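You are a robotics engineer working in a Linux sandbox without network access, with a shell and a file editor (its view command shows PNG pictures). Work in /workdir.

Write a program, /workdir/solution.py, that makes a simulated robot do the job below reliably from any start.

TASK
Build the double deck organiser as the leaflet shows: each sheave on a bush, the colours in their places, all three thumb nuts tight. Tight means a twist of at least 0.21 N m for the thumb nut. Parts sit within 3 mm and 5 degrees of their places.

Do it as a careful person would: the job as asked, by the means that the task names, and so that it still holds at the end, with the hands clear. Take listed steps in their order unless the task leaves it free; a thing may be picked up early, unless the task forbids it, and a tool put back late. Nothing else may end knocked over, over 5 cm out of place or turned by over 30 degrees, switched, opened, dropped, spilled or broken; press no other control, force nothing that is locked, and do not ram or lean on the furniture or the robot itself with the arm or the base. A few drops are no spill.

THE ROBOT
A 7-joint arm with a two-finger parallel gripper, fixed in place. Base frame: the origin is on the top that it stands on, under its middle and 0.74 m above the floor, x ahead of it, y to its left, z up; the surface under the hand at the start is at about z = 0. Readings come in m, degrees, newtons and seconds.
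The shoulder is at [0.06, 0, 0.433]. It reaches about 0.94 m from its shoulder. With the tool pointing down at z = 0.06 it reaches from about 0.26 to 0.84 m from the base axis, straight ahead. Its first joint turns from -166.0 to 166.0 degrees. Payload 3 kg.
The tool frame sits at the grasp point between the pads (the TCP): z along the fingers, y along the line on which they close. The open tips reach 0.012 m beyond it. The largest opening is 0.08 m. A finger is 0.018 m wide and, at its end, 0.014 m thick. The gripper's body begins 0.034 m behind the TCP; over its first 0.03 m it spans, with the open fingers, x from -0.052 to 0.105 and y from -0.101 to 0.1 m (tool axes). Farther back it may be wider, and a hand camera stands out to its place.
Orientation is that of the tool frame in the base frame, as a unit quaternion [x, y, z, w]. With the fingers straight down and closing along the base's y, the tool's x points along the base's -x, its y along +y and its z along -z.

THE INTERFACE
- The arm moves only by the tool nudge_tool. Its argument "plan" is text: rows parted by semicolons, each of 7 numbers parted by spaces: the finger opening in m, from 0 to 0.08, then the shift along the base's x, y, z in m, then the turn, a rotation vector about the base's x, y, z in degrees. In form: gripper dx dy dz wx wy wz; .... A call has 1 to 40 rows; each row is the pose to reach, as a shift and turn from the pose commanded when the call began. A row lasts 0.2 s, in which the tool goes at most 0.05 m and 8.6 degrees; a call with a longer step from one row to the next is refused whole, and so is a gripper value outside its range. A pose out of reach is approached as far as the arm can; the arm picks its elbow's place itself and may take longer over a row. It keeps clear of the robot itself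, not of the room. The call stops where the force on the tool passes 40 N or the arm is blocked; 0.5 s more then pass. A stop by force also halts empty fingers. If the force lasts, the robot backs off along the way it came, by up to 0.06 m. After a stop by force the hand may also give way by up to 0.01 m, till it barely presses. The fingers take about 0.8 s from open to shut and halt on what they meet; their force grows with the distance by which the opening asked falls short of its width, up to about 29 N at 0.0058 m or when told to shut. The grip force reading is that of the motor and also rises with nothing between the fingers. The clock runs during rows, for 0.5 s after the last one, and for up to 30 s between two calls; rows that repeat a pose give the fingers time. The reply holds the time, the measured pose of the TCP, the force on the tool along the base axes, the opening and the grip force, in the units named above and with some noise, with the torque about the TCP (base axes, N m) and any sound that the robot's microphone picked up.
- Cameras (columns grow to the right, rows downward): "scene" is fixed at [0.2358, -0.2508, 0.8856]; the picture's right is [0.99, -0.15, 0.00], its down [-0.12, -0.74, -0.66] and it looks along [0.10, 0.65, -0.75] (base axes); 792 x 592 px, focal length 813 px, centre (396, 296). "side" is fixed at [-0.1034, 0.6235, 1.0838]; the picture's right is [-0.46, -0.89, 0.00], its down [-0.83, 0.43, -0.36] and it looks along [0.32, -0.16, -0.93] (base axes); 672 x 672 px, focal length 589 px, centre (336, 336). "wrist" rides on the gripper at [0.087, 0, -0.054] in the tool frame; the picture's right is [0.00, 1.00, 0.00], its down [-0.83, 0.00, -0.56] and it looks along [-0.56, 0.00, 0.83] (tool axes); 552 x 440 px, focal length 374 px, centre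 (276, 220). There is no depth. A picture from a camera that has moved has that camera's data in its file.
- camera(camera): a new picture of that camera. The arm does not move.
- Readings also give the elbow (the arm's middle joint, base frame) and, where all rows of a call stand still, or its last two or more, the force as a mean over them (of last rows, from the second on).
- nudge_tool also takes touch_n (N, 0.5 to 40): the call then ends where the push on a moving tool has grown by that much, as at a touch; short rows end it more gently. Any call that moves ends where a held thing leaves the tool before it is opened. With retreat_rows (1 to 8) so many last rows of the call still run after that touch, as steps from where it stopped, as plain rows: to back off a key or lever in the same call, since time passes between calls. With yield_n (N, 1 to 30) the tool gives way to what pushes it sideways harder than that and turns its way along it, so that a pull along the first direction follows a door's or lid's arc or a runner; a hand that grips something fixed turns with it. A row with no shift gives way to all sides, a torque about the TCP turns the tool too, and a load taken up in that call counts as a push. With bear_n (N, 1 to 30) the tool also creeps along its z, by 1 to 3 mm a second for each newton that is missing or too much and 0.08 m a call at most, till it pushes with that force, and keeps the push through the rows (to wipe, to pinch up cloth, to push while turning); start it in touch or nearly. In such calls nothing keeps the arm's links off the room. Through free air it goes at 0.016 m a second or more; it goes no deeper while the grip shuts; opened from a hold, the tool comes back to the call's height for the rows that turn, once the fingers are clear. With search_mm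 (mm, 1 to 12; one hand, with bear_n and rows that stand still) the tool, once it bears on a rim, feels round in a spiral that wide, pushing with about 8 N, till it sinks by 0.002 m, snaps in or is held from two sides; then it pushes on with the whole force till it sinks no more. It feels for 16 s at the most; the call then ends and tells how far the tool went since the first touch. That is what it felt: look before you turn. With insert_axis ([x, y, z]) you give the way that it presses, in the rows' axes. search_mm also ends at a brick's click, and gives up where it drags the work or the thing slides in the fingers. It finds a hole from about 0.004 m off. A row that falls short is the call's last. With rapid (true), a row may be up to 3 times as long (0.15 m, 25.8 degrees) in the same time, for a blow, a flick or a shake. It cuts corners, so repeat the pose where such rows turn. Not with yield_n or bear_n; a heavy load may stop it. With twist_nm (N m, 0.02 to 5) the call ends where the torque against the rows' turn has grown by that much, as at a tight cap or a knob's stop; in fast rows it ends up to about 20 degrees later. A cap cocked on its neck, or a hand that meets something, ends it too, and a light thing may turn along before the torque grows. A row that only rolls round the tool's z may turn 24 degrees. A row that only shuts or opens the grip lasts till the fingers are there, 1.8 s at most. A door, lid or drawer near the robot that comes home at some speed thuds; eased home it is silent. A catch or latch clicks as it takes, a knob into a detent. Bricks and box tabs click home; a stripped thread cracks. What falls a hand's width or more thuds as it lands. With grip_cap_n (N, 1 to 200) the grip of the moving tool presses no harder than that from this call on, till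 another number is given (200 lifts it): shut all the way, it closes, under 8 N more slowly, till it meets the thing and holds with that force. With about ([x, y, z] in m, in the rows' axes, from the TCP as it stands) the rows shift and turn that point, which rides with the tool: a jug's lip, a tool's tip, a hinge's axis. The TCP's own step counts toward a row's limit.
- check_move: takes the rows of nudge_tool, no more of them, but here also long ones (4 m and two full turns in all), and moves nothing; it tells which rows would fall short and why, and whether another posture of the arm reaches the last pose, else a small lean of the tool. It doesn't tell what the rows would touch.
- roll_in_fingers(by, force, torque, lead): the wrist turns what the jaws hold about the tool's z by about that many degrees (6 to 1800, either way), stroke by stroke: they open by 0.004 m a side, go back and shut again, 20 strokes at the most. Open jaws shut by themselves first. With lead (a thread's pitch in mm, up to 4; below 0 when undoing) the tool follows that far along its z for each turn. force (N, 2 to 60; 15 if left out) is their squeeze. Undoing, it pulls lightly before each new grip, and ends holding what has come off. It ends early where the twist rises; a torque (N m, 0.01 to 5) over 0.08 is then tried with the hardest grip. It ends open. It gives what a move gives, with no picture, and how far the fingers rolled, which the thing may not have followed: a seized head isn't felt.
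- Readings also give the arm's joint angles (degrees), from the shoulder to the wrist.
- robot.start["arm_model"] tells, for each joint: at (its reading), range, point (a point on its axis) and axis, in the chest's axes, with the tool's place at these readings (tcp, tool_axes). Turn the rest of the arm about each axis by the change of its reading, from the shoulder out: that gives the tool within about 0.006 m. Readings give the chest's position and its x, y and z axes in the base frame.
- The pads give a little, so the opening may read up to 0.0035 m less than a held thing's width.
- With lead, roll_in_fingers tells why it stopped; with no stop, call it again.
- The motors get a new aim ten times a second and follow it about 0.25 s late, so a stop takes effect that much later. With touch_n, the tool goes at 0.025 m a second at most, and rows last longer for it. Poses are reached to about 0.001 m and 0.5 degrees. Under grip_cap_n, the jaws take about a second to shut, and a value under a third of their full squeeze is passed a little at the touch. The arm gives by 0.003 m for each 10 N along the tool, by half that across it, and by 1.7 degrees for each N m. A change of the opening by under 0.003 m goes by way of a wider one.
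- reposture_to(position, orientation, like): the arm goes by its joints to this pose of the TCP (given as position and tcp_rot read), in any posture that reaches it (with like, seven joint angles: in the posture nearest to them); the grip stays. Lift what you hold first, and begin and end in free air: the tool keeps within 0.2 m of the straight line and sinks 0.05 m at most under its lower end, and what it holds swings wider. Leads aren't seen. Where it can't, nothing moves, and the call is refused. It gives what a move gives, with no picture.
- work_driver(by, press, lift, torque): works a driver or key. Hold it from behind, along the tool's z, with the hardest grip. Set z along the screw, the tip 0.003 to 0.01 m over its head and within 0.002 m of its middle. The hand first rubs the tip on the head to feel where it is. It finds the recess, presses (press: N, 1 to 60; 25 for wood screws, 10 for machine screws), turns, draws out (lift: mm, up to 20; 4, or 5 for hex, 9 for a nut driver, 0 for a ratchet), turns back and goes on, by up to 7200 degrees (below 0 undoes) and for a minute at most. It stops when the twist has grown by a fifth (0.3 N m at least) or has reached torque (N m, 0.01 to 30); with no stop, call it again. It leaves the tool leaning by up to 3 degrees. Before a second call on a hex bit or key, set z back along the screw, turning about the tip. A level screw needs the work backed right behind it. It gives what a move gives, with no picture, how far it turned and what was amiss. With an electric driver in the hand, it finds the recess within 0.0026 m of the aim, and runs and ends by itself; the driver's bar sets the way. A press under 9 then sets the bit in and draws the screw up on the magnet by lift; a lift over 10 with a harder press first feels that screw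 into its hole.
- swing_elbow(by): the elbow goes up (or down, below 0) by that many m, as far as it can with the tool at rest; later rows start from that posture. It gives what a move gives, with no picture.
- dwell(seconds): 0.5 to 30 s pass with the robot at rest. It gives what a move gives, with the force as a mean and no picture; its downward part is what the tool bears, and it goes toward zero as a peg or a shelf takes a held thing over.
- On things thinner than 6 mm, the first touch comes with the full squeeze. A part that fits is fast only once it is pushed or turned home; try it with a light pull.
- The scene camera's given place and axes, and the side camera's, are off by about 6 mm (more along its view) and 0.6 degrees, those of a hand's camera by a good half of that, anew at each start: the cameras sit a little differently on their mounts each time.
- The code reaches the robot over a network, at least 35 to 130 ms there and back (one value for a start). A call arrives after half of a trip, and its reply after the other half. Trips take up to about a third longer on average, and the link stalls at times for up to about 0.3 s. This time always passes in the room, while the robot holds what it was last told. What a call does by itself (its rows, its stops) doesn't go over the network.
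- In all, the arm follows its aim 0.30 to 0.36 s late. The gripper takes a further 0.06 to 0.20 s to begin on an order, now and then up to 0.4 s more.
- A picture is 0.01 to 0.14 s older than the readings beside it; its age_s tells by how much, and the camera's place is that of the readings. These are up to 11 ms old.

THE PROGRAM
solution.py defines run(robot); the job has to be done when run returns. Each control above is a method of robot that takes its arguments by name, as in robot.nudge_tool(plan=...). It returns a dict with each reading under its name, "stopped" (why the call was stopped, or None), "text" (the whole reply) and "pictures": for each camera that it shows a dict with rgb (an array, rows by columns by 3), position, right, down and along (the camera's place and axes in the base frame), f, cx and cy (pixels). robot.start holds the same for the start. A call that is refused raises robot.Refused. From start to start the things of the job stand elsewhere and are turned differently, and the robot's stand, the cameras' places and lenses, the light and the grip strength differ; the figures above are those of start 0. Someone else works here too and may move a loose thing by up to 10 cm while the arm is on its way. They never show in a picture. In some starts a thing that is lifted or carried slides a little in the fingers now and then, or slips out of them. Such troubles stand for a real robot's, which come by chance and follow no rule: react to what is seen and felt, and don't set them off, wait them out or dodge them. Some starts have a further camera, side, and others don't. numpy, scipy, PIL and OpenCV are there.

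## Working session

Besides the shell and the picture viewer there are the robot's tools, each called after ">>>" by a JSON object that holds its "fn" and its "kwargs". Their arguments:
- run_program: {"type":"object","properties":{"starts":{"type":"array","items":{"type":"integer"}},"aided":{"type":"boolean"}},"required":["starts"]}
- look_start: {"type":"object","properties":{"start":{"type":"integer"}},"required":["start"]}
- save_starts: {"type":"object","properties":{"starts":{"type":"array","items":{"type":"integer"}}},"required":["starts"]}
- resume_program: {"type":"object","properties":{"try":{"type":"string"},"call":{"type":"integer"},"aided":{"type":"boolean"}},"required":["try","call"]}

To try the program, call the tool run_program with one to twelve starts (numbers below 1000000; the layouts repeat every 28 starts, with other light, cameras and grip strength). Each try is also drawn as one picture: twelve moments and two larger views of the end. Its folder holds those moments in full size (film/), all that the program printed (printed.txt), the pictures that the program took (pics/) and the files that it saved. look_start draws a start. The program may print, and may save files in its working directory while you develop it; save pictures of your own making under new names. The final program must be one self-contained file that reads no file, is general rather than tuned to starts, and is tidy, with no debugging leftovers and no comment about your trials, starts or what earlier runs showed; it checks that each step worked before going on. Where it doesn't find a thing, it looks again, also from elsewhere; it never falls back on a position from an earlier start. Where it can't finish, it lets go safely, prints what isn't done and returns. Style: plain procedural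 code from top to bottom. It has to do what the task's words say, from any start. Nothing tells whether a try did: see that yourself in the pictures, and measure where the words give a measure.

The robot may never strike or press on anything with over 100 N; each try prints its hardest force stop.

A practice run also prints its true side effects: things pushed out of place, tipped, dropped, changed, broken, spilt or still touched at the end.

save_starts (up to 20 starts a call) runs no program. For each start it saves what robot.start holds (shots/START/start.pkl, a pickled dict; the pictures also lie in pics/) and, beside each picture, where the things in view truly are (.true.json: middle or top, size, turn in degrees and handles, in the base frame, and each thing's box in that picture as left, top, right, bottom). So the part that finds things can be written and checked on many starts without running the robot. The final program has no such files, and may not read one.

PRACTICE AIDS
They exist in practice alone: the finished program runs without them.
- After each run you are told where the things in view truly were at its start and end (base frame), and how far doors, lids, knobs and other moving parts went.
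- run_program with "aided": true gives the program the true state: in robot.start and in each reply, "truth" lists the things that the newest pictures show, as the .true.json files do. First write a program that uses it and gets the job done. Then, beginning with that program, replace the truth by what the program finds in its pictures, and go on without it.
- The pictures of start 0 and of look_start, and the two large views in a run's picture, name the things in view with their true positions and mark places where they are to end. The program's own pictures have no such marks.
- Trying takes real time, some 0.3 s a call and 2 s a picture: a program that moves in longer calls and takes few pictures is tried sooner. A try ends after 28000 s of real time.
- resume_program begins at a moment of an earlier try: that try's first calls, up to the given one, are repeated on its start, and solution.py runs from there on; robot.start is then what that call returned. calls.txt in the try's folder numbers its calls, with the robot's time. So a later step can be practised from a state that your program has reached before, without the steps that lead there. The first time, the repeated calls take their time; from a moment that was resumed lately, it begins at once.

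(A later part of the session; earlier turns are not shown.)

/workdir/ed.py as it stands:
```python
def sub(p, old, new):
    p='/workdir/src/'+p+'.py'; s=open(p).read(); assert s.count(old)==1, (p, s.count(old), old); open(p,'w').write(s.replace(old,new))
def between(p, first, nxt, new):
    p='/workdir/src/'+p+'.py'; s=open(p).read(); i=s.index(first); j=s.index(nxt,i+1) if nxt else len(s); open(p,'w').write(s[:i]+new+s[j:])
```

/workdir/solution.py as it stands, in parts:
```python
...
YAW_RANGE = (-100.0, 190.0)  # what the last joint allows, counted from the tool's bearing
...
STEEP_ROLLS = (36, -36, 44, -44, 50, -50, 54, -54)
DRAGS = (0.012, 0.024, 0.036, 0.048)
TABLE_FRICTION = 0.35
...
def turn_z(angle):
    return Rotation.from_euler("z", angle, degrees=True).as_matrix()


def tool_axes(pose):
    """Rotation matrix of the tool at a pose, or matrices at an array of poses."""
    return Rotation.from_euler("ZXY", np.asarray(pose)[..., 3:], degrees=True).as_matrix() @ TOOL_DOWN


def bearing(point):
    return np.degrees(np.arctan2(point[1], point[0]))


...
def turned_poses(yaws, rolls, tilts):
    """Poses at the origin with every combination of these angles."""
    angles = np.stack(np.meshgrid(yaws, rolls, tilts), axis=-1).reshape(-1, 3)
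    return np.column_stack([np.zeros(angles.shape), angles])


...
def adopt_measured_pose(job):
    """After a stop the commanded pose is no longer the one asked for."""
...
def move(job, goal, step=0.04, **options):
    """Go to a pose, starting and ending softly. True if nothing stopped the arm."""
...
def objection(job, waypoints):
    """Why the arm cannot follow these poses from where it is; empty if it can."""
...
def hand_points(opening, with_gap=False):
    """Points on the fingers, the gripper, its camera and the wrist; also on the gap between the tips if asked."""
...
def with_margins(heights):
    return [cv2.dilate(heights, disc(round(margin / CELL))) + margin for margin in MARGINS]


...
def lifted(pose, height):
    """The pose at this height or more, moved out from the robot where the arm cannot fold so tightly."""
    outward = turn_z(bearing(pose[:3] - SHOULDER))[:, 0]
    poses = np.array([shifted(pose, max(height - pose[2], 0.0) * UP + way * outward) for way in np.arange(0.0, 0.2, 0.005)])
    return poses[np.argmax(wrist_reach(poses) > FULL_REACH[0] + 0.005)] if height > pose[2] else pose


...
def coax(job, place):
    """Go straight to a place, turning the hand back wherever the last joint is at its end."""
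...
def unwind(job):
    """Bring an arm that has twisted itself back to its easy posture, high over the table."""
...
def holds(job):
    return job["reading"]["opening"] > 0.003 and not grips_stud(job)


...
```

```bash
cd /workdir; cat src/h_plan.py; cat mk.sh fin.sh src/z_dev.py
```

```text
# ---------------------------------------------------------------- finding a way

def hand_points(opening, with_gap=False):
    """Points on the fingers, the gripper, its camera and the wrist; also on the gap between the tips if asked."""
    finger = np.concatenate([block((-0.009, opening / 2, z - 0.012), (0.009, opening / 2 + thick, z), 0.006)
                             for z, thick in FINGER])
    gap = [block((-0.008, -opening / 2, 0.01), (0.008, opening / 2, TIP), 0.008)] if with_gap else []
    return np.concatenate([finger, finger * [1, -1, 1], *gap, block(*CAMERA_BODY, 0.007) @ CAMERA_AXES.T + CAMERA_IN_TOOL,
                           *(block(low, high, 0.009) for low, high in HAND),
                           drum(0.046, -0.15, -0.105, 0.015), drum(0.055, -0.29, -0.15, 0.02)])


def solid_heights(job, without=None):
    """How high everything solid stands but one part; the thin studs and the open rack are left out."""
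    solids = job["built"] + [body(part) for part in job["parts"] if part is not without]
    return np.maximum(heights_of(job["room"], solids), job["room"]["fixed"])


def height_map(job, without=None):
    """How high everything stands but the part that is to be gripped; -1 over bare table."""
    heights = np.maximum(solid_heights(job, without), job["room"]["studs"])
    on_rack = without and without["kind"] == "plate" and body(without)[:, 2].min() > RACK_TOP - 0.003
    return heights if on_rack else np.maximum(heights, job["room"]["rack"])


def with_margins(heights):
    return [cv2.dilate(heights, disc(round(margin / CELL))) + margin for margin in MARGINS]


def clearance(room, levels, points, poses):
    """For each pose, the widest margin by which these points of the tool keep off everything."""
    margins = np.zeros(len(poses))
    for batch in np.array_split(np.arange(len(poses)), 1 + len(poses) // 200) if len(poses) else []:
        world = np.float32(points) @ np.float32(tool_axes(poses[batch])).transpose(0, 2, 1)
        world += poses[batch, None, :3]
        under = np.ravel_multi_index(cells(room, world), levels[0].shape)
        passed = sum((world[..., 2] > level.take(under)).all(axis=1) for level in levels)
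        margins[batch] = np.r_[0.0, MARGINS][passed * (world[..., 2].min(axis=1) > 0.001)]
    return margins


def in_sight(room, heights, eyes, target):
    points = target + np.geomspace(0.02, 1.0, 80)[:, None, None] * (eyes - target)
    return (points[..., 2] > heights[cells(room, points)]).all(axis=0)


def without_hidden(room, heights, view, height):
    """The view without the pixels in which something higher hides what lies at this height."""
    rows, columns = view["free"].shape
    ways = rays(view, np.mgrid[0:columns:2, 0:rows:2].T.reshape(-1, 2))
    ways /= ways[:, 2:].clip(None, -0.05)
    hidden = np.any([heights[cells(room, view["eye"] + ways * (level - view["eye"][2]))] > level
                     for level in height + np.arange(0.005, 0.075, 0.003)], axis=0)
    hidden = cv2.resize(np.uint8(hidden).reshape(-1, (columns + 1) // 2), (columns, rows))
    return dict(view, free=view["free"] & (hidden == 0))


def wrist_reach(poses):
    axes = tool_axes(poses)
    flange = poses[:, :3] - 0.21 * axes[..., 2] - SHOULDER
    inward = -flange + axes[..., 2] * (flange * axes[..., 2]).sum(axis=1, keepdims=True)
    return np.linalg.norm(flange + 0.088 * inward / np.linalg.norm(inward, axis=1, keepdims=True), axis=1)


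def arm_strain(poses):
    """How far the wrist would be outside the range in which the arm is at ease; much more where it is out of reach."""
    reach = wrist_reach(poses)
    return abs(reach - reach.clip(*EASY_REACH)) + 30 * abs(reach - reach.clip(*FULL_REACH))


def lifted(pose, height):
    """The pose at this height or more, moved out from the robot where the arm cannot fold so tightly."""
    outward = turn_z(bearing(pose[:3] - SHOULDER))[:, 0]
    poses = np.array([shifted(pose, max(height - pose[2], 0.0) * UP + way * outward) for way in np.arange(0.0, 0.2, 0.005)])
    return poses[np.argmax(wrist_reach(poses) > FULL_REACH[0] + 0.005)] if height > pose[2] else pose


def pose_costs(job, levels, points, poses):
    """What speaks against each pose: a small margin, a strained arm, a lean, a long turn and having failed before."""
    failed = sum((abs(poses - pose) < (0.008, 0.008, 0.004, 14, 7, 7)).all(axis=1) for pose in job["failed"])
    return (0.016 / clearance(job["room"], levels, points, poses).clip(1e-6) + 80 * arm_strain(poses)
            + abs(poses[:, 3:] - [job["pose"][3], 0.0, 0.0]) @ [1 / 300, 1 / 12, 1 / 20] + 4 * failed)


def cheapest_first(choices):
    return sorted(choices, key=lambda choice: choice["cost"])


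def way_is_clear(job, levels, points, stops):
    """A wide margin all the way; only its ends may be as tight as they are."""
    legs = []
    for start, goal in zip(stops, stops[1:]):
        length = np.linalg.norm(goal[:3] - start[:3]) + np.radians(abs(goal[3:] - start[3:])) @ [0.11, 0.25, 0.25]
        legs.append(between(start, goal, np.linspace(0, 1, 2 + int(length / 0.012))))
    poses = np.concatenate(legs)
    margins = clearance(job["room"], levels, points, poses)
    needed = np.full(len(poses), MARGINS[-1])
    for end in (0, -1):
        needed[np.linalg.norm(poses[:, :2] - poses[end, :2], axis=1) < 0.04] = 0.0
    tight = max(min(margins[0], margins[-1]) - 0.0021, MARGINS[0] * (margins[0] > 0))
    return (margins >= np.maximum(needed, tight)).all() and margins[-1] > 0


def find_way(job, goal, then=()):
    """Stops on the lowest clear way to a goal, turning over the base if there is no room elsewhere."""
    start = job["pose"]
    points = hand_points(job["reading"]["opening"])
    if job["held"]:
        points = np.r_[points, job["held"]["points"]]
    levels = with_margins(height_map(job))
    refused = []
    for height in min(start[2], goal[2]) + np.array([0.0, 0.03, 0.07, 0.12, 0.18, 0.25, 0.32]):
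        first, last = lifted(start, height), lifted(goal, height)
        hubs = [np.r_[job["base"][:2] * share, max(height, 0.15)] for share in (1.0, 0.75)]
        for middle in [[], *([np.r_[hub, start[3:]], np.r_[hub, goal[3:]]] for hub in hubs)]:
            stops = [start, first, *middle, last, goal]
            stops = [stop for before, stop in zip(stops, stops[1:]) if abs(stop - before).max() > 1e-4] or [goal]
            if refused.count(len(middle)) < 3 and way_is_clear(job, levels, points, [start, *stops]):
                reason = objection(job, [*stops, *then])
                if not reason or "no clear posture" in reason:
                    return None if reason else stops
                refused.append(len(middle))
    return None


def follow(job, stops):
    return all(move(job, stop, 0.03) for stop in stops)


def coax(job, place):
    """Go straight to a place, turning the hand back wherever the last joint is at its end."""
    for _ in range(6):
        if move(job, np.r_[place, job["pose"][3:]], 0.03):
            return True
        ease = np.clip(job["reading"]["joint angles"][6] + np.mean(YAW_RANGE), -20, 20)
        move(job, job["pose"] + [0, 0, 0, ease, 0, 0], touch_n=5.0)
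    return False


def unwind(job):
    """Bring an arm that has twisted itself back to its easy posture, high over the table."""
    angle = bearing(job["base"])
    pose = np.r_[turn_z(angle) @ [0.42, 0.0, 0.36], angle, 0.0, 0.0]
    if coax(job, lifted(job["pose"], pose[2])[:3]) and coax(job, pose[:3]):
        try:
            job["reading"] = job["robot"].reposture_to(
                position=pose[:3].tolist(), orientation=Rotation.from_matrix(tool_axes(pose)).as_quat().tolist(),
                like=[angle, -10.0, 0.0, 152.0, 0.0, 38.0, 0.0])
            adopt_measured_pose(job)
        except job["robot"].Refused:
            print("the arm keeps its posture")


def twistedness(job):
    """How far the upper arm or the forearm is rolled from its easy posture."""
    return max(abs(job["reading"]["joint angles"][n]) for n in (2, 4))


def near_any(pose, others, tolerances):
    return any((abs(pose - other) < tolerances).all() for other in others)


def go_to_best(job, choices, hover):
    """Go so high over the best of these choices that the arm can reach. None if there is none."""
    if choices and not job["held"] and twistedness(job) > 120:
        unwind(job)
    if job["reading"]["elbow"][2] < 0.5:
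        job["reading"] = job["robot"].swing_elbow(by=0.25)
    for again in (False, True):
        refused = []
        for choice in choices:
            pose = choice["pose"]
            if len(refused) < 12 and not near_any(pose, refused, (0.04, 0.04, 0.04, 18, 7, 10)):
                stops = find_way(job, lifted(pose, pose[2] + hover), [pose] if hover else [])
                if stops and follow(job, stops):
                    return choice
                if stops and job["reading"]["stopped"]:
                    return None
                refused.append(pose)
        if again or not refused or twistedness(job) < 60:
            return None
        unwind(job)


def look_round(job, target, height, count):
    """Pictures of a place from several sides, each unlike those before."""
    heights = height_map(job)
    poses = np.array([viewpoint(target, height + rise, yaw, tilt)
                      for rise in (0.0, 0.06, 0.14) for yaw in range(0, 360, 15) for tilt in (0, 15, 30)])
    eyes = poses[:, :3] + tool_axes(poses) @ CAMERA_IN_TOOL
    turned = poses[:, 3] - np.degrees(np.arctan2(poses[:, 1], poses[:, 0])) - np.mean(YAW_RANGE)
    good = ((clearance(job["room"], with_margins(heights), hand_points(job["reading"]["opening"]), poses) == MARGINS[-1])
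            & in_sight(job["room"], solid_heights(job), eyes, target + 0.014 * UP) & (abs(turned) < np.ptp(YAW_RANGE) / 2)
            & (arm_strain(poses) < 0.2))
    hidden = np.mean([~in_sight(job["room"], heights, eyes, target + point) for point in drum(0.008, 0, 0, 0.007)], axis=0)
    costs = 10 * eyes[:, 2] + 80 * arm_strain(poses) + poses[:, 5] / 50 + 2 * hidden
    views = []
    for _ in range(count):
        order = np.argsort(costs + abs(poses[:, 3] - job["pose"][3]) / 150)
        if not go_to_best(job, [{"pose": poses[n]} for n in order if good[n]], 0.0):
            break
        views.append(view_with_table(job))
        costs += 30 * (0.6 * height - np.linalg.norm((eyes - views[-1]["eye"])[:, :2], axis=1)).clip(0)
    return views


def view_with_table(job):
    view = take_view(job)
    return dict(view, table=bare_table(view, job["tint"]), telling=view["free"])


# ---------------------------------------------------------------- choosing how to handle a part

def stud_through(job, part):
    """The stud that passes through a part, if any."""
    studs = [0.0] if part["kind"] == "plate" else STUDS
    slack = WIDTH[part["kind"]] / 5
    on = [stud for stud in studs if np.hypot(*(on_base(job["base"], [stud, 0, 0]) - part["at"])[:2]) < slack]
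    return on[0] if on and body(part)[:, 2].min() < STUD_TOP - 0.004 else None


def lean_in_hand(part, poses):
    """The tilt at which a part, gripped at these poses, would be upright."""
    axis = part["axes"][:, 2] @ tool_axes(poses)
    lean = np.degrees(np.arctan2(axis[:, 0], -axis[:, 2]))
    return lean if part["kind"] == "nut" else wrap(2 * lean - 24) / 2 + 12


def grip_turns(part, tilts):
    """Turns of the tool with the jaws across a part or, where it stands on edge, on its faces: (poses, widths)."""
    axis = part["axes"][:, 2] * np.copysign(1.0, part["axes"][2, 2])
    first = bearing(part["axes"][:, 0] if part["kind"] == "plate" or axis[2] > 0.9999 else axis)
    poses = turned_poses(yaws_round(part["at"], first, 180.0 if part["kind"] == "plate" else 5.0), [0.0], tilts)
    sideways = tool_axes(poses)[..., 1] @ axis
    on_faces = abs(sideways) > 0.99 * np.hypot(*axis[:2]) + (axis[2] > 0.4)
    poses[:, 4] = np.where(on_faces, np.degrees(np.arcsin(axis[2])) * np.sign(sideways),
                           np.degrees(np.arctan2(-sideways, axis[2] + 1e-3)))
    good = abs(poses[:, 4]) < (33 if part["kind"] == "plate" else 16)
    if part["kind"] == "plate" and not on_faces.any():
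        poses[:, 4] -= poses[:, 4].clip(-22, 22) * (body(part)[:, 2].min() < 0.006 or abs(axis[2]) < 0.97)
        poses[:, 5] -= lean_in_hand(part, poses * [1, 1, 1, 1, 1, 0])
    return poses[good], np.where(on_faces, HEIGHT[part["kind"]], WIDTH[part["kind"]])[good]


def grip_offsets(part, width, awkward):
    """Where the open jaws may be, from a part's middle: (cost, along, aside, lift, opening), best first."""
    plate = part["kind"] == "plate"
    far = 0.013 if width == WIDTH["sheave"] else 0.0065
    ways = ((0.012, 0.024, 0.05, 0.075) if plate else (0.004, far))[:None if awkward else 1 + plate]
    alongs = (0.0, *ways, *-np.array(ways))
    asides = [(0.0, 0.006, 0.0), (0.0, 0.003, 0.5)]
    if awkward or plate:
        asides += [(share * (0.037 - width / 2), 0.003, 1.5 + abs(share)) for share in (0.5, -0.5, 1.0, -1.0)]
    lifts = (0.0,) if part["sure"] or not awkward else (0.0, 0.0028) if plate else (0.0, 0.003, 0.006)
    return sorted((cost + (50 if plate else 300) * abs(along) + 900 * lift, along, aside, lift,
                   min(width + 2 * (gap + abs(aside)), 0.08))
                  for along in alongs for aside, gap, cost in asides for lift in lifts)


def placed_for_grip(part, turns, width, along, aside, lift):
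    """These turns of the tool with the pads on a part; those that would barely catch it are left out."""
    kind, axes = part["kind"], tool_axes(turns)
    on_faces = width < WIDTH[kind]
    middle = part["at"] + part["axes"][:, 2] * (COLLAR[1] / 2 if kind == "nut" and not on_faces else 0.0)
    ahead = part["axes"][:, 0] if kind == "plate" else frames(np.tile(UP, (len(turns), 1)), axes[..., 1])[..., 1]
    pads = middle + along * ahead - aside * axes[..., 1]
    depth = abs(axes[:, 2]) @ [0.009, 0.0, PAD]
    if kind == "plate" and not on_faces:
        low_edge = pads[:, 2] - PLATE[1] * abs(axes[..., 1] @ part["axes"][:, 2])
        tips, top = np.maximum(low_edge - 0.0035, 0.0018) + lift, low_edge + 0.003
    else:
        tips = np.maximum(pads[:, 2] - depth, body(part)[:, 2].min() + 0.003) + lift
        top = part["at"][2] + (0.4 * WIDTH[kind] if on_faces else abs(part["axes"][2, 2]) * HEIGHT[kind] / 2)
    pads[:, 2] = tips + depth
    return np.column_stack([pads - axes[..., 2] * (TIP - PAD), turns[:, 3:]])[tips < top - 0.0025]


def grip_choices(job, part, awkward):
    """Ways to grip a part that keep clear of everything else, best first."""
    heights = height_map(job, part)
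    levels, choices = with_margins(heights), []
    plate, upright = part["kind"] == "plate", part["axes"][2, 2] > 0.9999
    turns, widths = grip_turns(part, [0] if not awkward else TILTS[:7] if plate else TILTS)
    for width in np.unique(widths):
        for cost, along, aside, lift, opening in grip_offsets(part, width, awkward):
            poses = placed_for_grip(part, turns[widths == width], width, along, aside, lift)
            if not len(poses) or sum(choice["cost"] < cost + 4 for choice in choices) > 30:
                continue
            costs = cost + pose_costs(job, levels, hand_points(opening, stud_through(job, part) is None), poses)
            lean = lean_in_hand(part, poses)
            square = (abs(lean) < 1.0) & (abs(tool_axes(poses)[..., 1] @ part["axes"][:, 2]) < 0.03) & (
                abs(along) < 0.03 if plate else upright and lift < 0.004 and abs(along) < 0.007)
            askew = abs(lean - lean.clip(min(TILTS), max(TILTS))) if width == WIDTH[part["kind"]] else 90.0
            eyes = poses[:, :3] + HOVER * UP + tool_axes(poses) @ CAMERA_IN_TOOL
            hidden = ~in_sight(job["room"], heights, eyes, part["at"] + 0.008 * UP) & part["sure"]
            totals = costs + 3 * hidden + (6.0 if plate else 2.0) * ~square + askew / 6
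            choices += [{"cost": totals[n], "pose": poses[n], "opening": opening, "width": width,
                         "square": square[n], "hidden": hidden[n]} for n in np.flatnonzero(costs < 20)]
    return cheapest_first(choices)


def roominess(job, without=None):
    """How good each cell is for a part to lie in, and which cells are bare table."""
    room, grid = job["room"], job["room"]["grid"]
    bare = cv2.morphologyEx(room["bare"].astype(np.uint8), cv2.MORPH_CLOSE, disc(20)) > 0
    bare &= room["open"] & (height_map(job, without) < 0)
    space = CELL * cv2.distanceTransform(bare.astype(np.uint8), cv2.DIST_L2, 5)
    reach = np.linalg.norm(grid, axis=2)
    return (space.clip(0, 0.07) - 0.08 * np.linalg.norm(grid[..., :2] - 0.8 * job["base"][:2], axis=2)
            - 0.5 * abs(reach - reach.clip(0.38, 0.62))), bare


def drag_ways(job, part):
    """The straight ways along which a part can slide, each as a list of ever longer (shift, cost)."""
    room, plate = job["room"], part["kind"] == "plate"
    worth, _ = roominess(job, part)
    inner = part["at"] + (0.75 if plate else 0.9) * (body(part) - part["at"])
    if plate:
        inner += np.outer((inner - part["at"]) @ part["axes"][:, 0] / 4, part["axes"][:, 0])
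    grips = part["at"] + np.outer([-0.07, 0.0, 0.07], part["axes"][:, 0]) * plate
    firm, loose = height_map(dict(job, parts=[]), part), solid_heights(job, part)
    ways = []
    for angle in np.r_[job["base"][2] + np.arange(0, 360, 22.5), bearing(part["axes"][:, 0]) + np.array([0, 180])]:
        shifts = np.outer(np.r_[0.0, DRAGS] * (2.5 if plate else 1.0), turn_z(angle)[:, 0])
        under = cells(room, inner + shifts[:, None])
        met, pushed = ((inner[:, 2] + 0.003 < heights[under]).sum(axis=1) for heights in (firm, loose))
        blocked = np.maximum.accumulate(met) > 1.1 * met[0] + 12 * plate
        pushes = np.maximum.accumulate(pushed) > 1.1 * pushed[0]
        gains = worth[cells(room, grips + shifts[:, None])].mean(axis=1) + 0.3 * np.r_[0.0, DRAGS]
        ways.append(list(zip(shifts[~blocked], (4 * pushes - 200 * (gains - gains[0]))[~blocked]))[1:])
    return ways


def drags_from(job, levels, spot, ways, opening, side):
    """Ways to put the tip of one finger, or of both shut, on a spot and to draw it along."""
    points = hand_points(opening)
    poses = turned_poses(yaws_round(spot, 0.0, 5.0), ROLLS + STEEP_ROLLS, TILTS + STEEP_TILTS)
    axes = tool_axes(poses)
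    lowest = -np.sign(axes[:, 2, :2].round(3)) * [0.009, 0.007 if side else 0.014]
    corners = np.column_stack([lowest, np.full(len(poses), TIP)])
    corners[:, 1] += side * (opening / 2 + 0.007)
    poses[:, :3] = spot - np.einsum("ijk,ik->ij", axes, corners)
    poses = poses[(arm_strain(poses) < 0.3) & (poses[:, 2] + (axes[:, 2] @ points.T).min(axis=1) > 0.004)]
    costs = pose_costs(job, levels, points, poses)
    best = np.argsort(costs)[:min(150, np.count_nonzero(costs < 35))]
    poses, costs, choices = poses[best], costs[best] + abs(side), []
    for way in ways:
        margins = MARGINS[-1]
        for shift, cost in way:
            margins = np.minimum(margins, clearance(job["room"], levels, points, shifted(poses, shift)))
            choices += [{"cost": costs[n] + 0.008 / margins[n] + cost, "pose": poses[n], "opening": opening, "way": shift}
                        for n in np.flatnonzero(margins)]
    return choices


def drag_spots(job, part):
    """Spots on a part's top, each with the ways in which a finger there draws it along without tipping it."""
    kind, upright, ways = part["kind"], abs(part["axes"][2, 2]), [way for way in drag_ways(job, part) if way]
    top = part["at"] + min(HEIGHT[kind] / max(upright, 0.01), WIDTH[kind]) / 2 * UP
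    spots = [] if kind == "sheave" and upright > 0.9 else [(top, ways)]
    if kind != "plate" and upright > 0.9:
        footing = COLLAR[0] if kind == "nut" else WIDTH[kind] / 2
        offsets = 0.6 * footing * np.array([turn_z(angle)[:, 0] for angle in job["base"][2] + np.arange(0, 360, 45)])
        tipping = [TABLE_FRICTION * HEIGHT[kind] * way[0][0] / np.linalg.norm(way[0][0]) for way in ways]
        for offset in offsets[np.argsort(-roominess(job, part)[0][cells(job["room"], top + offsets)])]:
            steady = [way for way, tip in zip(ways, tipping) if np.linalg.norm(offset + tip) < footing - 0.001]
            spots.append((top + offset, steady))
    return spots


def drag_choices(job, part, slack=0):
    """Ways to draw a part toward more room with a finger on its top, best first. Things count as slack cells smaller."""
    levels, choices = with_margins(cv2.erode(height_map(job, part), disc(slack))), []
    for spot, ways in drag_spots(job, part):
        for opening, side in ((0.0, 0), (0.08, 1), (0.08, -1)):
            choices += drags_from(job, levels, spot, ways, opening, side)
        if any(choice["cost"] < 6 for choice in choices):
            break
    return cheapest_first(choices)


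def set_down_choices(job):
    """Poses that put the held part on a clear spot of the table, as nearly upright as may be, best first."""
    held, grid = job["held"], job["room"]["grid"]
    worth, bare = roominess(job)
    levels = with_margins(np.where(bare, -1.0, height_map(job).clip(0.004)).astype(np.float32))
    hand = hand_points(held["width"] + 0.008)
    rolls = [20.0, -20.0] if job["reading"]["opening"] < HEIGHT["plate"] + 0.004 else [0.0]  # a plate on edge is to topple
    tilts = [*TILTS, np.clip(held["lean"], min(TILTS), max(TILTS))]
    choices = []
    for cell in peaks(worth, 15, -1.0)[:10]:
        poses = turned_poses(yaws_round(grid[cell], 0.0, 10.0), rolls, tilts)
        axes = tool_axes(poses)
        poses[:, :3] = grid[cell] - axes @ held["offset"]
        part_low, hand_low = ((axes[:, 2] @ points.T).min(axis=1) for points in (held["points"], hand))
        poses[:, 2] = 0.0012 - np.minimum(part_low, hand_low - 0.001)
        rising = axes[:, 2] @ held["axes"][:, 2]
        askew = np.degrees(np.arccos((rising if held["part"]["kind"] == "nut" else abs(rising)).clip(-1, 1)))
        costs = pose_costs(job, levels, np.r_[hand, held["points"]], poses) - 40 * worth[cell]
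        totals = costs + np.minimum(askew, 48 + abs(askew - 90)) / 6
        choices += [{"cost": totals[n], "pose": poses[n]} for n in np.flatnonzero(costs < 20)]
    return cheapest_first(choices)
#!/bin/bash
cd /workdir; cat src/[a-y]_*.py src/z_dev.py > solution.py; python3 -m py_compile solution.py && python3 -m pyflakes solution.py 2>/dev/null; wc -l solution.py
#!/bin/bash
cd /workdir; cat src/[a-y]_*.py | grep -v '^ *trace(job' > solution.py; python3 -m py_compile solution.py; python3 lint.py; wc -l solution.py


# ---- dev only
import pickle as _pickle, time as _time
np.set_printoptions(suppress=True, linewidth=200)
_N = [0]
_LOG = []
_KEY = {"bush": "axle bush", "nut": "thumb nut"}
def _brief(job, p):
    if not p: return "-"
    s = f"({p['at'][0]:.4f},{p['at'][1]:.4f},{p['at'][2]:.4f} t{np.degrees(np.arccos(np.clip(p['axes'][2, 2], -1, 1))):.0f} s{p['score']:.2f}"
    T = [t for t in job["robot"].truth or [] if t["name"] == _KEY.get(p["name"], p["name"])]
    if T:
        t = min(T, key=lambda t: np.linalg.norm(t["centre"] - p["at"]))
        s += f" err{np.round(1e3 * (p['at'] - t['centre'])).astype(int)} T{t.get('tilt')}"
    return s + ")"
def trace(job, tag, **k):
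    _N[0] += 1
    big = {a: b for a, b in k.items() if a in ("view", "views", "room", "found", "part", "parts", "built", "seen", "mount")}
    if big:
        def slim(v): return {a: b for a, b in v.items() if a not in ("table", "telling", "edges")}
        if "view" in big: big["view"] = slim(big["view"])
        if "views" in big: big["views"] = [[slim(v) for v in g] for g in big["views"]]
        if "room" in big: big["room"] = {a: (b.astype(np.float32) if b.dtype == float else b) for a, b in big["room"].items() if a != "grid"}
        _pickle.dump(dict(k, **big, truth=job["robot"].truth), open(f"d{_N[0]:03d}_{tag}.pkl", "wb"))
    extra = ([f"seen={_brief(job, k['seen'])}"] if "seen" in k else []) + ([" ".join(_brief(job, p) for p in k["found"][:4])] if "found" in k else [])
    if tag == "inspect": extra.insert(0, f"n={len(k['views'][0])} exp={_brief(job, k['part'])}")
    if k.get("choice"): k["choice"] = {a: np.round(b, 3) for a, b in k["choice"].items()}
    print(f"#{_N[0]} {tag}", *(f"{a}={b}" for a, b in k.items() if a not in big), *extra, file=_LOG[0], flush=True)

class _Proxy:
    def __init__(s, r):
        s.r = r; s.start = r.start; s.Refused = r.Refused; s.n = 0; s.truth = r.start.get("truth"); s.t0 = _time.time()
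    def __getattr__(s, name):
        f = getattr(s.r, name)
        def call(**k):
            s.n += 1
            if _time.time() - s.t0 > 4200: raise s.Refused("dev time limit")
            r = f(**k)
            if isinstance(r, dict) and r.get("truth"): s.truth = r["truth"]
            if name == "check_move":
                t = r if isinstance(r, str) else r.get("text")
                if "fall short" in t: print(f"  {s.n} check {t[17:220]}", file=_LOG[0], flush=True)
            elif name != "camera":
                o = {a: b for a, b in k.items() if a != "plan"}
                rows = k.get("plan", "").count(";") + 1
                print(f"  {s.n} {name[:5]} {rows} {o or ''} t{r['clock']:.0f}/{_time.time() - s.t0:.0f} {r['position']} F{r['force']} o{r['opening']} j3 {r['joint angles'][2]:.0f} j7 {r['joint angles'][6]:.0f} el {r['elbow'][2]:.2f}",
                      (r["stopped"] or "").replace("the force on the tool changed by as much as was asked; the commanded pose now lies on the row's line, as far along as the tool got","TOUCH"), *[f"{a}={r[a]}" for a in r if "sound" in a or "heard" in a], "OUT" * ("out of reach" in r["text"]), file=_LOG[0], flush=True)
            return r
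        return call

_run = run
def run(robot):
    _LOG.append(open("log.txt", "w"))
    _run(_Proxy(robot))
```

```bash
cd /workdir; sed -n 385,475p runs/040_start229/calls.txt | paste - - - -; cat src/z_reach.py | head -50; cat ed.py; cat sd.sh
```

```text
385 550.6 s check_move	386 553.6 s nudge_tool	387 553.8 s camera	388 555.0 s check_move
389 556.3 s nudge_tool	390 557.6 s nudge_tool	391 560.8 s nudge_tool	392 562.9 s nudge_tool
393 564.1 s nudge_tool	394 564.2 s camera	395 566.3 s nudge_tool	396 566.4 s check_move
397 570.2 s nudge_tool	398 570.2 s camera	399 571.7 s nudge_tool	400 575.2 s nudge_tool
401 577.7 s nudge_tool	402 579.4 s nudge_tool	403 580.6 s nudge_tool	404 581.7 s nudge_tool
405 582.6 s nudge_tool	406 585.2 s nudge_tool	407 586.7 s nudge_tool	408 587.1 s check_move
409 591.1 s nudge_tool	410 595.0 s nudge_tool	411 596.5 s nudge_tool	412 596.5 s camera
413 599.6 s nudge_tool	414 600.7 s nudge_tool	415 601.6 s nudge_tool	416 602.8 s nudge_tool
417 603.6 s nudge_tool	418 604.9 s nudge_tool	419 605.7 s nudge_tool	420 606.8 s nudge_tool
421 607.6 s nudge_tool	422 608.7 s nudge_tool	423 609.6 s nudge_tool	424 610.6 s nudge_tool
425 610.7 s check_move	426 612.7 s nudge_tool	427 616.0 s nudge_tool	428 617.9 s nudge_tool
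429 619.5 s nudge_tool	430 621.6 s nudge_tool	431 622.6 s nudge_tool	432 623.1 s check_move
433 623.2 s check_move	434 623.2 s check_move	435 623.2 s check_move	436 623.3 s check_move
437 623.3 s check_move	438 623.4 s check_move	439 625.6 s nudge_tool	440 627.7 s nudge_tool
441 630.4 s nudge_tool	442 632.1 s nudge_tool	443 634.1 s nudge_tool	444 638.0 s nudge_tool
445 639.1 s nudge_tool	446 640.0 s nudge_tool	447 641.0 s nudge_tool	448 641.9 s nudge_tool
449 642.9 s nudge_tool	450 643.8 s nudge_tool	451 644.9 s nudge_tool	452 645.7 s nudge_tool
453 646.8 s nudge_tool	454 647.6 s nudge_tool	455 648.7 s nudge_tool	456 648.8 s check_move
457 651.7 s nudge_tool	458 651.8 s camera	459 653.7 s nudge_tool	460 655.2 s nudge_tool
461 656.4 s nudge_tool	462 657.9 s nudge_tool	463 659.2 s nudge_tool	464 660.6 s nudge_tool
465 661.7 s nudge_tool	466 662.9 s nudge_tool	467 663.8 s nudge_tool	468 664.8 s nudge_tool
469 665.7 s nudge_tool	470 666.7 s nudge_tool	471 666.8 s check_move	472 666.8 s check_move
473 666.9 s check_move	474 667.0 s check_move	475 667.0 s check_move	


import pickle, time
def trace(*a, **k): pass
def run(robot):
    job = {"robot": robot, "reading": robot.start, "opening": 0.08, "held": None}
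    adopt_measured_pose(job)
    here = job["pose"]; side = np.sign(here[1])
    move(job, np.r_[here[:2], 0.4, here[3:]])
    job["reading"] = robot.reposture_to(position=[0.42, 0.1 * side, 0.36], orientation=Rotation.from_matrix(tool_axes([0, 0, 0, 15 * side, 0, 0])).as_quat().tolist(), like=[15.0 * side, -10.0, 0.0, 152.0, 0.0, 38.0, 0.0])
    adopt_measured_pose(job)
    rng = np.random.default_rng(int(side + 5)); out = []; t0 = time.time()
    def ask(ws):
        ends = [job["pose"], *ws]; poses = []
        for a, b in zip(ends, ends[1:]):
            count = 1 + int(abs(b[3] - a[3]) / 50)
            poses.extend(between(a, b, np.arange(1, count + 1) / count))
        r = robot.check_move(plan=plan_text(job, np.array(poses)))
        out.append((np.array(poses), r))
    for b in (0, 20, 40):
        for tilt in (0, -15, 15):
            a = np.r_[turn_z(b * side) @ [0.6, 0, 0.02], b * side, 0, tilt]
            ask([a, np.r_[turn_z(b * side) @ [1.0, 0, 0.02], a[3:]]])
    for n in range(1100):
        if time.time() - t0 > 780: break
        if rng.random() < 0.6: xy = np.array([0.135 + rng.uniform(0.0, 0.13), side * rng.uniform(0, 0.22)])
        else: xy = np.array([rng.uniform(0.0, 0.22), (0.2 if side > 0 else -0.13) + side * rng.uniform(0.0, 0.13)])
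        yaw = bearing(xy) + rng.uniform(-95, 185)
        roll = rng.choice([0, 0, 0, 12, -12, 28, -28]); tilt = rng.choice([0, 0, 0, 0, 12, -12, 25, -25, -40, 43, 60])
        p = np.r_[xy, 0.015, yaw, roll, tilt]
        far = np.r_[xy + 0.16 * xy / np.linalg.norm(xy), 0.015, yaw, roll, tilt]
        ask([shifted(far, 0.15 * UP), far, p] if n % 2 else [shifted(far, 0.15 * UP), shifted(p, 0.15 * UP), p])
    pickle.dump((out, robot.start["arm_model"]), open("reach.pkl", "wb")); print(len(out))
def sub(p, old, new):
    p='/workdir/src/'+p+'.py'; s=open(p).read(); assert s.count(old)==1, (p, s.count(old), old); open(p,'w').write(s.replace(old,new))
def between(p, first, nxt, new):
    p='/workdir/src/'+p+'.py'; s=open(p).read(); i=s.index(first); j=s.index(nxt,i+1) if nxt else len(s); open(p,'w').write(s[:i]+new+s[j:])
#!/bin/bash
for d in "$@"; do echo "== $d"; grep "^#" $d/log.txt | grep -v " close \| inhand \| slide \| insert \| roll \| LOSS \| survey " | sed "s/np.float64//g; s/  */ /g; s/name=//; s/exp=([^)]*)//; s/choice=//; s/array//g; s/'//g; s/ plate//; s/cost: //; s/opening/o/; s/pose: //; s/\(place=[^)]*)\).*/\1/; s/width=[^ ]* //" | cut -c1-${W:-130}; done
```

```bash
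cd /workdir; cat > src/z_twist.py <<'E'


def trace(*a, **k): pass
def run(robot):
    job = {"robot": robot, "reading": robot.start, "opening": 0.03, "held": None, "base": np.array([0.375, 0.375, 90.0])}
    r = robot.dwell(seconds=0.5)
    job["reading"] = r
    job["opening"] = r["opening"]
    print(r["text"])
    print(robot.start.get("arm_model"))
    adopt_measured_pose(job)
    print(job["pose"])
    angle = bearing(job["base"])
    pose = np.r_[turn_z(angle) @ [0.42, 0.0, 0.36], angle, 0.0, 0.0]
    place = lifted(job["pose"], pose[2])[:3]
    print("objection", objection(job, [np.r_[place, job["pose"][3:]]]))
    for n in range(2):
        print(move(job, np.r_[place, job["pose"][3:]], 0.03)); print(job["reading"]["text"])
        ease = np.clip(job["reading"]["joint angles"][6] + np.mean(YAW_RANGE), -20, 20)
        print(move(job, job["pose"] + [0, 0, 0, ease, 0, 0], touch_n=5.0)); print(job["reading"]["text"])
E
cat src/[a-y]_*.py src/z_twist.py > solution.py; python3 -m py_compile solution.py
```

```text
(no output)
```

>>> {"fn": "resume_program", "kwargs": {"try": "040_start229", "call": 412}}

```text
start 229: the program ran to its end; ended at 603 s after 6 calls; force stops 0; side effects: none; picture: runs/041_start229/film.png
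truly, at the start (base frame, m): axle bush middle [0.108, 0.496, 0.008], turned 95.0 degrees; red sheave middle [0.177, 0.234, 0.007], turned -88.0 degrees; axle bush middle [0.266, 0.534, 0.008], turned 113.0 degrees; white sheave middle [0.449, 0.101, 0.007], turned -51.0 degrees; axle bush middle [0.449, 0.278, 0.008], turned -92.0 degrees; green sheave middle [0.304, 0.222, 0.007], turned -121.0 degrees; middle plate middle [0.188, 0.375, 0.017], turned -90.0 degrees; axle bush middle [0.295, 0.659, 0.008], turned -99.0 degrees; yellow sheave middle [0.29, 0.121, 0.007], turned 169.0 degrees; axle bush middle [0.347, 0.557, 0.008], turned -83.0 degrees; blue sheave middle [0.392, 0.182, 0.007], turned 105.0 degrees; axle bush middle [0.475, 0.633, 0.008], turned -72.0 degrees; black sheave middle [0.055, 0.402, 0.007], turned -51.0 degrees; cover plate middle [0.262, 0.375, 0.017], turned -90.0 degrees; thumb nut middle [0.397, 0.54, 0.008], turned -25.0 degrees; thumb nut middle [0.439, 0.414, 0.008], turned 173.0 degrees
truly, at the end (base frame, m): axle bush middle [0.375, 0.375, 0.051], turned 157.0 degrees; red sheave middle [0.376, 0.437, 0.029], turned -28.0 degrees; axle bush middle [0.375, 0.313, 0.03], turned 107.0 degrees; white sheave middle [0.375, 0.375, 0.029], turned -40.0 degrees; axle bush middle [0.375, 0.437, 0.03], turned -14.0 degrees; green sheave middle [0.375, 0.314, 0.029], turned -122.0 degrees; middle plate middle [0.375, 0.375, 0.04], turned -90.0 degrees; axle bush middle [0.375, 0.313, 0.051], turned 135.0 degrees; yellow sheave middle [0.29, 0.121, 0.007], turned 169.0 degrees; axle bush middle [0.375, 0.375, 0.03], turned -112.0 degrees; blue sheave middle [0.392, 0.182, 0.007], turned 105.0 degrees; axle bush middle [0.375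, 0.437, 0.051], turned -77.0 degrees; black sheave middle [0.055, 0.402, 0.007], turned -51.0 degrees; cover plate middle [0.262, 0.375, 0.017], turned -90.0 degrees; thumb nut middle [0.397, 0.54, 0.008], turned -25.0 degrees; thumb nut middle [0.439, 0.414, 0.008], turned 173.0 degrees
, [0.5615, 0.3551, -0.7474], [-0.5345, 0.8452, 0.0], [0.0, -0.0001, -1.0]], 'slides': [False, False, False, False, False, False, False], 'tcp': [0.4803, 0.2657, -0.1259], 'tool_axes': [[-1.0, 0.0, 0.0], [0.0, 1.0, -0.0001], [0.0, -0.0001, -1.0]]}
[  0.2887       0.1226       0.1026     -69.83415434  -0.25205864
 -18.1357328 ]
objection row 2 (row 2: joint 5, 6 at its end (1 is at the shoulder); short by 0.124 m and 0.0 degrees; another posture of the arm reaches the last pose)
False
clock: 600.3
position: [0.2899, 0.1228, 0.2364]
tcp_rot: [0.565, 0.81, -0.089, 0.13]
force: [-0.1, -0.9, -0.3]
ft_torque: [0.04, 0.0, 0.0]
opening: 0.0614
gripper_force: 0.0
joint angles: [87.1, 11.4, -41.7, 147.5, 163.4, -32.7, -50.0]
elbow: [0.1191, 0.1192, 0.7314]
out of reach, approached as far as the arm can: row 7 (row 7: joint 5, 6 at its end (1 is at the shoulder); short by 0.012 m and 0.0 degrees)
joints allow a turn about the tool's z of: [160.0, -160.0]
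chest position: [-0.0, -0.0, 0.433]
chest axes: [[1.0, 0.0, 0.0], [0.0, 1.0, 0.0], [0.0, 0.0, 1.0]]
True
clock: 601.3
position: [0.2892, 0.1216, 0.2343]
tcp_rot: [0.584, 0.796, -0.092, 0.129]
force: [-0.1, -0.7, -0.5]
ft_torque: [0.01, 0.01, -0.01]
opening: 0.0614
gripper_force: 0.0
joint angles: [86.2, 12.2, -41.6, 147.2, 164.9, -32.8, -49.4]
elbow: [0.1227, 0.1214, 0.729]
joints allow a turn about the tool's z of: [160.0, -160.0]
chest position: [-0.0, -0.0, 0.433]
chest axes: [[1.0, 0.0, 0.0], [0.0, 1.0, 0.0], [0.0, 0.0, 1.0]]
False
clock: 602.2
position: [0.2892, 0.1213, 0.2363]
tcp_rot: [0.585, 0.796, -0.086, 0.128]
force: [0.2, -0.4, 0.2]
ft_torque: [-0.03, 0.03, -0.03]
opening: 0.0614
gripper_force: 0.2
joint angles: [86.8, 11.1, -42.0, 147.7, 163.9, -32.6, -48.4]
elbow: [0.1239, 0.1192, 0.7318]
out of reach, approached as far as the arm can: row 1 (row 1: joint 5, 6 at its end (1 is at the shoulder); short by 0.005 m and 0.0 degrees)
joints allow a turn about the tool's z of: [160.0, -160.0]
chest position: [-0.0, -0.0, 0.433]
chest axes: [[1.0, 0.0, 0.0], [0.0, 1.0, 0.0], [0.0, 0.0, 1.0]]
True
clock: 603.4
position: [0.2894, 0.1204, 0.233]
tcp_rot: [0.606, 0.78, -0.089, 0.126]
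force: [0.3, -0.5, 0.8]
ft_torque: [-0.02, 0.02, 0.01]
opening: 0.0614
gripper_force: 0.0
joint angles: [83.5, 11.9, -39.5, 147.1, 164.8, -32.8, -46.8]
elbow: [0.1287, 0.1249, 0.7319]
joints allow a turn about the tool's z of: [0.0, 0.0]
chest position: [-0.0, -0.0, 0.433]
chest axes: [[1.0, 0.0, 0.0], [0.0, 1.0, 0.0], [0.0, 0.0, 1.0]]
```

```bash
cd /workdir; cp v/final_040.py solution.py; cat > pat.py <<'E'
import sys
m={'nudge_tool':'n','check_move':'k','camera':'c','reposture_to':'R','roll_in_fingers':'F','dwell':'d','swing_elbow':'E'}
for d in sys.argv[1:]:
    L=[l.split() for l in open(d+'/calls.txt')]
    s=''.join(m.get(l[3],'?') for l in L)
    print(d, len(L), L[-1][1], open(d+'/printed.txt').read().replace('\n',' | '))
    for i in range(0,len(s),200): print(' ',i+1, L[i][1], s[i:i+200])
E
python3 pat.py runs/040_start221 runs/040_start222 runs/040_start226; for d in runs/040_*; do echo $d $(wc -l < $d/calls.txt) $(tail -1 $d/calls.txt) R=$(grep -c reposture $d/calls.txt); done
```

```text
runs/040_start221 526 1328.7 the organiser is built and its nuts are tight | 
  1 1.9 nnkncknckncknckncknckncknckncknckncknckncknckncknckncknnncknncnkncknnnncnkncnnnnnnnnnknncknnnncnkncnnnnnnnnnnknncknnnncnknnncnnnnnnnnknncknnnncnknnncnnnnnnnnnknnnnnncknnnncnknnnnncnnnnnnnnknncknnnncnk
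  201 317.6 ncnnnnnnnnnknncknnnncnkncnnnnnnnnknncknnnncnkncnnnnnnnnknncknnnncnkncnnnnnnnnnnknncknnnncnkncnnnnnnnnknnncknnnncnknncnnnnnnnnknncknnnnnnkknnnnnkncknckncknnnnncnknncnnnnnnnnknncknnnncnkncnnnnnnnnknnckn
  401 644.7 nnncnkncnnnnnnnnknncknnnncnkncnnFFFnnnnnnnnnnknnckncknnckncknnnncnknncnnFFFnnnnnnnnnnnknnckncknckncknnnncnkncnnFFFnnnnnnnnnnnn
runs/040_start222 568 1486.3 the organiser is built and its nuts are tight | 
  1 2.1 nnkncknckncknckncknckncknckncknckncknckncknckncknckncknnncknncnkncknnnncnkncnnnnnnnnknncknnnncnkncnnnnnnnnknncknnnncnknnncnnnnnnnnknncknnnncnkncnnnnnnnnknnnncknnnncnknnncnnnnnnnnknnckknnnnnnknckncknck
  201 328.8 nnnncnknncnnnnnnnnknncknnnncnkncnnnnnnnnknnncknnnncnknncnnnnnnnnknncknnnncnkncnnnnnnnnkncknckncknnnnnnnnnEkncknckncknnnnnnEknnnnnkncknckncknnnnncnknncnnnnnnnnknncknnnncnknnncnnnnnnnnknncknnnncnkncnnnn
  401 699.4 nnnnknnnckknnnnncnknncnnnnnnnnknncknnnncnkncnnnnnnnnknncknnnncnkncnnnnFFFnnnnnnnnnnknncknnnncnkncnnFFFnnnnnnnnnnnknncknnnnnnknnnnnkncknckncknnnnncnkncnnnFFFnnnnnnnnnnnn
runs/040_start226 797 1667.3 the organiser is built and its nuts are tight | 
  1 1.8 nnkncknckncknckncknckncknckncknckncknckncknckncknckncknnncknncnkncknnnncnkncnnnnnnnnknncknnnncnkncnnnnnnnnknncknnnncnknnncnnnnnnnnnknncknnnncnkncnnnnnnnnknncknnnncnknnncnnnnnnnnknnckkknnnnnkncnnnnnnnn
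  201 296.9 nnnnkkkkkkkncnnnnnnnnnnnnkkkkkkkkkkkkkncnnnnnnnnnnnnkkkkkkkkkkkkkkkkkkkkkkkkkkkkkknnnnnnnnnnnnnkkkkkkkkkkkkkkkkkkkkkkkkkkkkkknnRknnnnnnnnRknckncknncnkknnnnnncnknncnnnnnnnnnnRknncknnnncnkncnnnnnnnnknnc
  401 505.5 knnnncnkncnnnnnnnnnknncknnnncnkncnnnnnnnnknncknnnncnkncnnnnnnnnknncknnnncnkncnnnnnnnnknncknnnnnnnkncknnncknnnnncnkncknnncknnckncnnRknckncnknnnnnnnnnnnknnnnnnnkncknckncknnnnncnkncnnnnnnnnknnnckkknnnnnk
  601 853.6 nncknnkknnnckncknkkkkkkkknnnnnnkncknncknckknnnnnncnknncnnnnnnnnnnRknncknnnncnkncnnnnnnnnnnnnnnnnnnknncknnnncnkncnnFFFnnnnnnnnnnknnckncknckncknnnncnknncnnFFFnnnnnnnnnnknncknnnncnkncnnnFFFnnnnnnnnnnn
runs/040_start221 526 526 1328.7 s nudge_tool R=0
runs/040_start222 568 568 1486.3 s nudge_tool R=0
runs/040_start223 572 572 1292.4 s nudge_tool R=0
runs/040_start224 499 499 1328.4 s nudge_tool R=0
runs/040_start225 597 597 1464.5 s nudge_tool R=1
runs/040_start226 797 797 1667.3 s nudge_tool R=5
runs/040_start227 606 606 1571.2 s nudge_tool R=0
runs/040_start228 548 548 1419.6 s nudge_tool R=0
runs/040_start229 2895 2895 2977.3 s nudge_tool R=1
runs/040_start230 535 535 1381.3 s nudge_tool R=1
runs/040_start231 516 516 1367.6 s nudge_tool R=0
runs/040_start232 586 586 1486.7 s nudge_tool R=0
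```

```bash
cd /workdir; grep -h "passe\|40 N\|the force on" runs/03[0-9]_*/log.txt 2>/dev/null | cut -c1-220 | head -40
```

```text
  220 nudge 3 {'bear_n': 8.0, 'search_mm': 5.0} t450/503 [0.3245, 0.3547, 0.0438] F[0.5, -1.2, 1.9] o0.019 j3 2 j7 -20 el 0.63 stopped in row 3: the force on the tool passed its limit at 40 N (the readings are from after
#34 catch n=1 stopped=stopped in row 3: the force on the tool passed its limit at 40 N (the readings are from after the stop); the commanded pose is now the measured one under=0.0281
  824 nudge 11 {'touch_n': 6.0} t1842/1906 [0.4953, -0.0343, 0.0913] F[-0.3, 1.4, 1.1] o0.0137 j3 3 j7 -40 el 0.67 stopped in row 11: the force on the tool passed its limit at 40 N (the readings are from after the stop);
  1157 nudge 12  t2266/2599 [-0.2067, -0.2367, 0.1263] F[-3.6, -6.5, 3.3] o0.0799 j3 -1 j7 -87 el 0.71 stopped in row 6: the force on the tool passed its limit at 48 N (the readings are from after the stop); the commande
  1159 nudge 2  t2270/2604 [-0.2069, -0.2374, 0.1274] F[0.1, 0.0, 0.6] o0.0799 j3 -2 j7 -87 el 0.71 stopped in row 2: the force on the tool passed its limit at 40 N (the readings are from after the stop); the commanded p
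  1161 nudge 16  t2272/2606 [-0.2073, -0.2354, 0.1317] F[-1.4, -1.1, -3.1] o0.0799 j3 -2 j7 -88 el 0.72 stopped in row 3: the force on the tool passed its limit at 40 N (the readings are from after the stop); the command
  1175 nudge 20  t2275/2622 [-0.205, -0.2397, 0.1329] F[-1.1, -0.2, -0.5] o0.0799 j3 -4 j7 -85 el 0.72 stopped in row 5: the force on the tool passed its limit at 40 N (the readings are from after the stop); the commande
  1177 nudge 2  t2276/2623 [-0.2055, -0.2391, 0.134] F[0.3, 0.3, -0.6] o0.0799 j3 -4 j7 -85 el 0.72 stopped in row 2: the force on the tool passed its limit at 40 N (the readings are from after the stop); the commanded p
  728 nudge 3  t1288/1372 [0.565, 0.0344, 0.0949] F[-0.4, -0.4, -1.1] o0.0263 j3 6 j7 -31 el 0.65 stopped in row 3: the force on the tool passed its limit at 40 N (the readings are from after the stop); the commanded pos
```

```bash
cd /workdir; python3 - <<'E'
from ed import *
between('h_plan','def coax(job, place):','def unwind(job):','''def coax(job, place):
    """Go straight to a place, turning the hand no more than the wrist's joints need. True if it gets there."""
    levels, points = with_margins(height_map(job)), moving_points(job)
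    for turn in sorted(turned_poses(EASINGS, EASINGS, EASINGS), key=np.linalg.norm):
        goal = np.r_[place, job["pose"][3:]] + turn
        if (not turn.any() or way_is_clear(job, levels, points, [job["pose"], goal])) and not objection(job, [goal]):
            arrived = move(job, goal, 0.03)
            if arrived or job["reading"]["stopped"]:
                return arrived
    return False


''')
sub('h_plan','''    start = job["pose"]
    points = hand_points(job["reading"]["opening"])
    if job["held"]:
        points = np.r_[points, job["held"]["points"]]
    levels = with_margins(height_map(job))
    refused = []
''','''    start, refused = job["pose"], []
    levels, points = with_margins(height_map(job)), moving_points(job)
''')
sub('h_plan','''def solid_heights(job, without=None):''','''def moving_points(job):
    """Points on the hand as it is now, and on what it holds."""
    points = hand_points(job["reading"]["opening"])
    return np.r_[points, job["held"]["points"]] if job["held"] else points


def solid_heights(job, without=None):''')
sub('a_head','DRAGS = (','EASINGS = (0, 20, -20, 40, -40)  # turns that may take a wrist joint off its end\nDRAGS = (')
E
grep -n "coax\|unwind" src/[a-y]*.py
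cat > src/z_twist.py <<'E'


def trace(*a, **k): pass
def way_is_clear(*a): return True
def height_map(*a): return np.zeros((10, 10), np.float32)
_obj, _mv = objection, move
def objection(job, w):
    r = _obj(job, w); print("  ask", np.round(w[-1], 2), r[:90]); return r
def move(job, g, *a, **k):
    r = _mv(job, g, *a, **k); print("  move", np.round(g, 2), r, job["reading"]["joint angles"], job["reading"]["stopped"]); return r
def run(robot):
    np.set_printoptions(suppress=True)
    job = {"robot": robot, "reading": robot.start, "opening": 0.03, "held": None, "base": np.array([0.375, 0.375, 90.0])}
    job["reading"] = r = robot.dwell(seconds=0.5)
    job["opening"] = r["opening"]
    adopt_measured_pose(job)
    print(r["joint angles"], job["pose"])
    unwind(job)
    print(job["reading"]["joint angles"], job["pose"])
    # force flipped postures in free air and recover from each
    rng = np.random.default_rng(1)
    for n in range(10):
        b = rng.uniform(10, 70); rad = rng.uniform(0.27, 0.42)
        yaw = b + rng.uniform(-90, 180)
        lean = Rotation.from_rotvec(-turn_z(b)[:, 1] * rng.uniform(25, 40), degrees=True).as_matrix() @ tool_axes([0, 0, 0, yaw, 0, 0])
        s = rng.choice([-1, 1])
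        try:
            job["reading"] = robot.reposture_to(position=(turn_z(b) @ [0.42, 0, 0.36]).tolist(), orientation=Rotation.from_matrix(lean).as_quat().tolist(), like=[b + 40 * s, 10.0, -35.0 * s, 150.0, 150.0 * s, -20.0, 0.0])
        except robot.Refused as e:
            print("refused", e); continue
        adopt_measured_pose(job)
        print("TRIAL", n, job["reading"]["joint angles"])
        _mv(job, np.r_[turn_z(b) @ [rad, 0, 0.2], job["pose"][3], job["pose"][4:] * 0.3], 0.03)
        print(" low", job["reading"]["joint angles"], np.round(job["pose"], 2))
        unwind(job)
        print(" ->", job["reading"]["joint angles"])
E
cat src/[a-y]_*.py src/z_twist.py > solution.py; python3 -m py_compile solution.py
```

```text
src/h_plan.py:134:def coax(job, place):
src/h_plan.py:146:def unwind(job):
src/h_plan.py:150:    if coax(job, lifted(job["pose"], pose[2])[:3]) and coax(job, pose[:3]):
src/h_plan.py:172:        unwind(job)
src/h_plan.py:188:        unwind(job)
```

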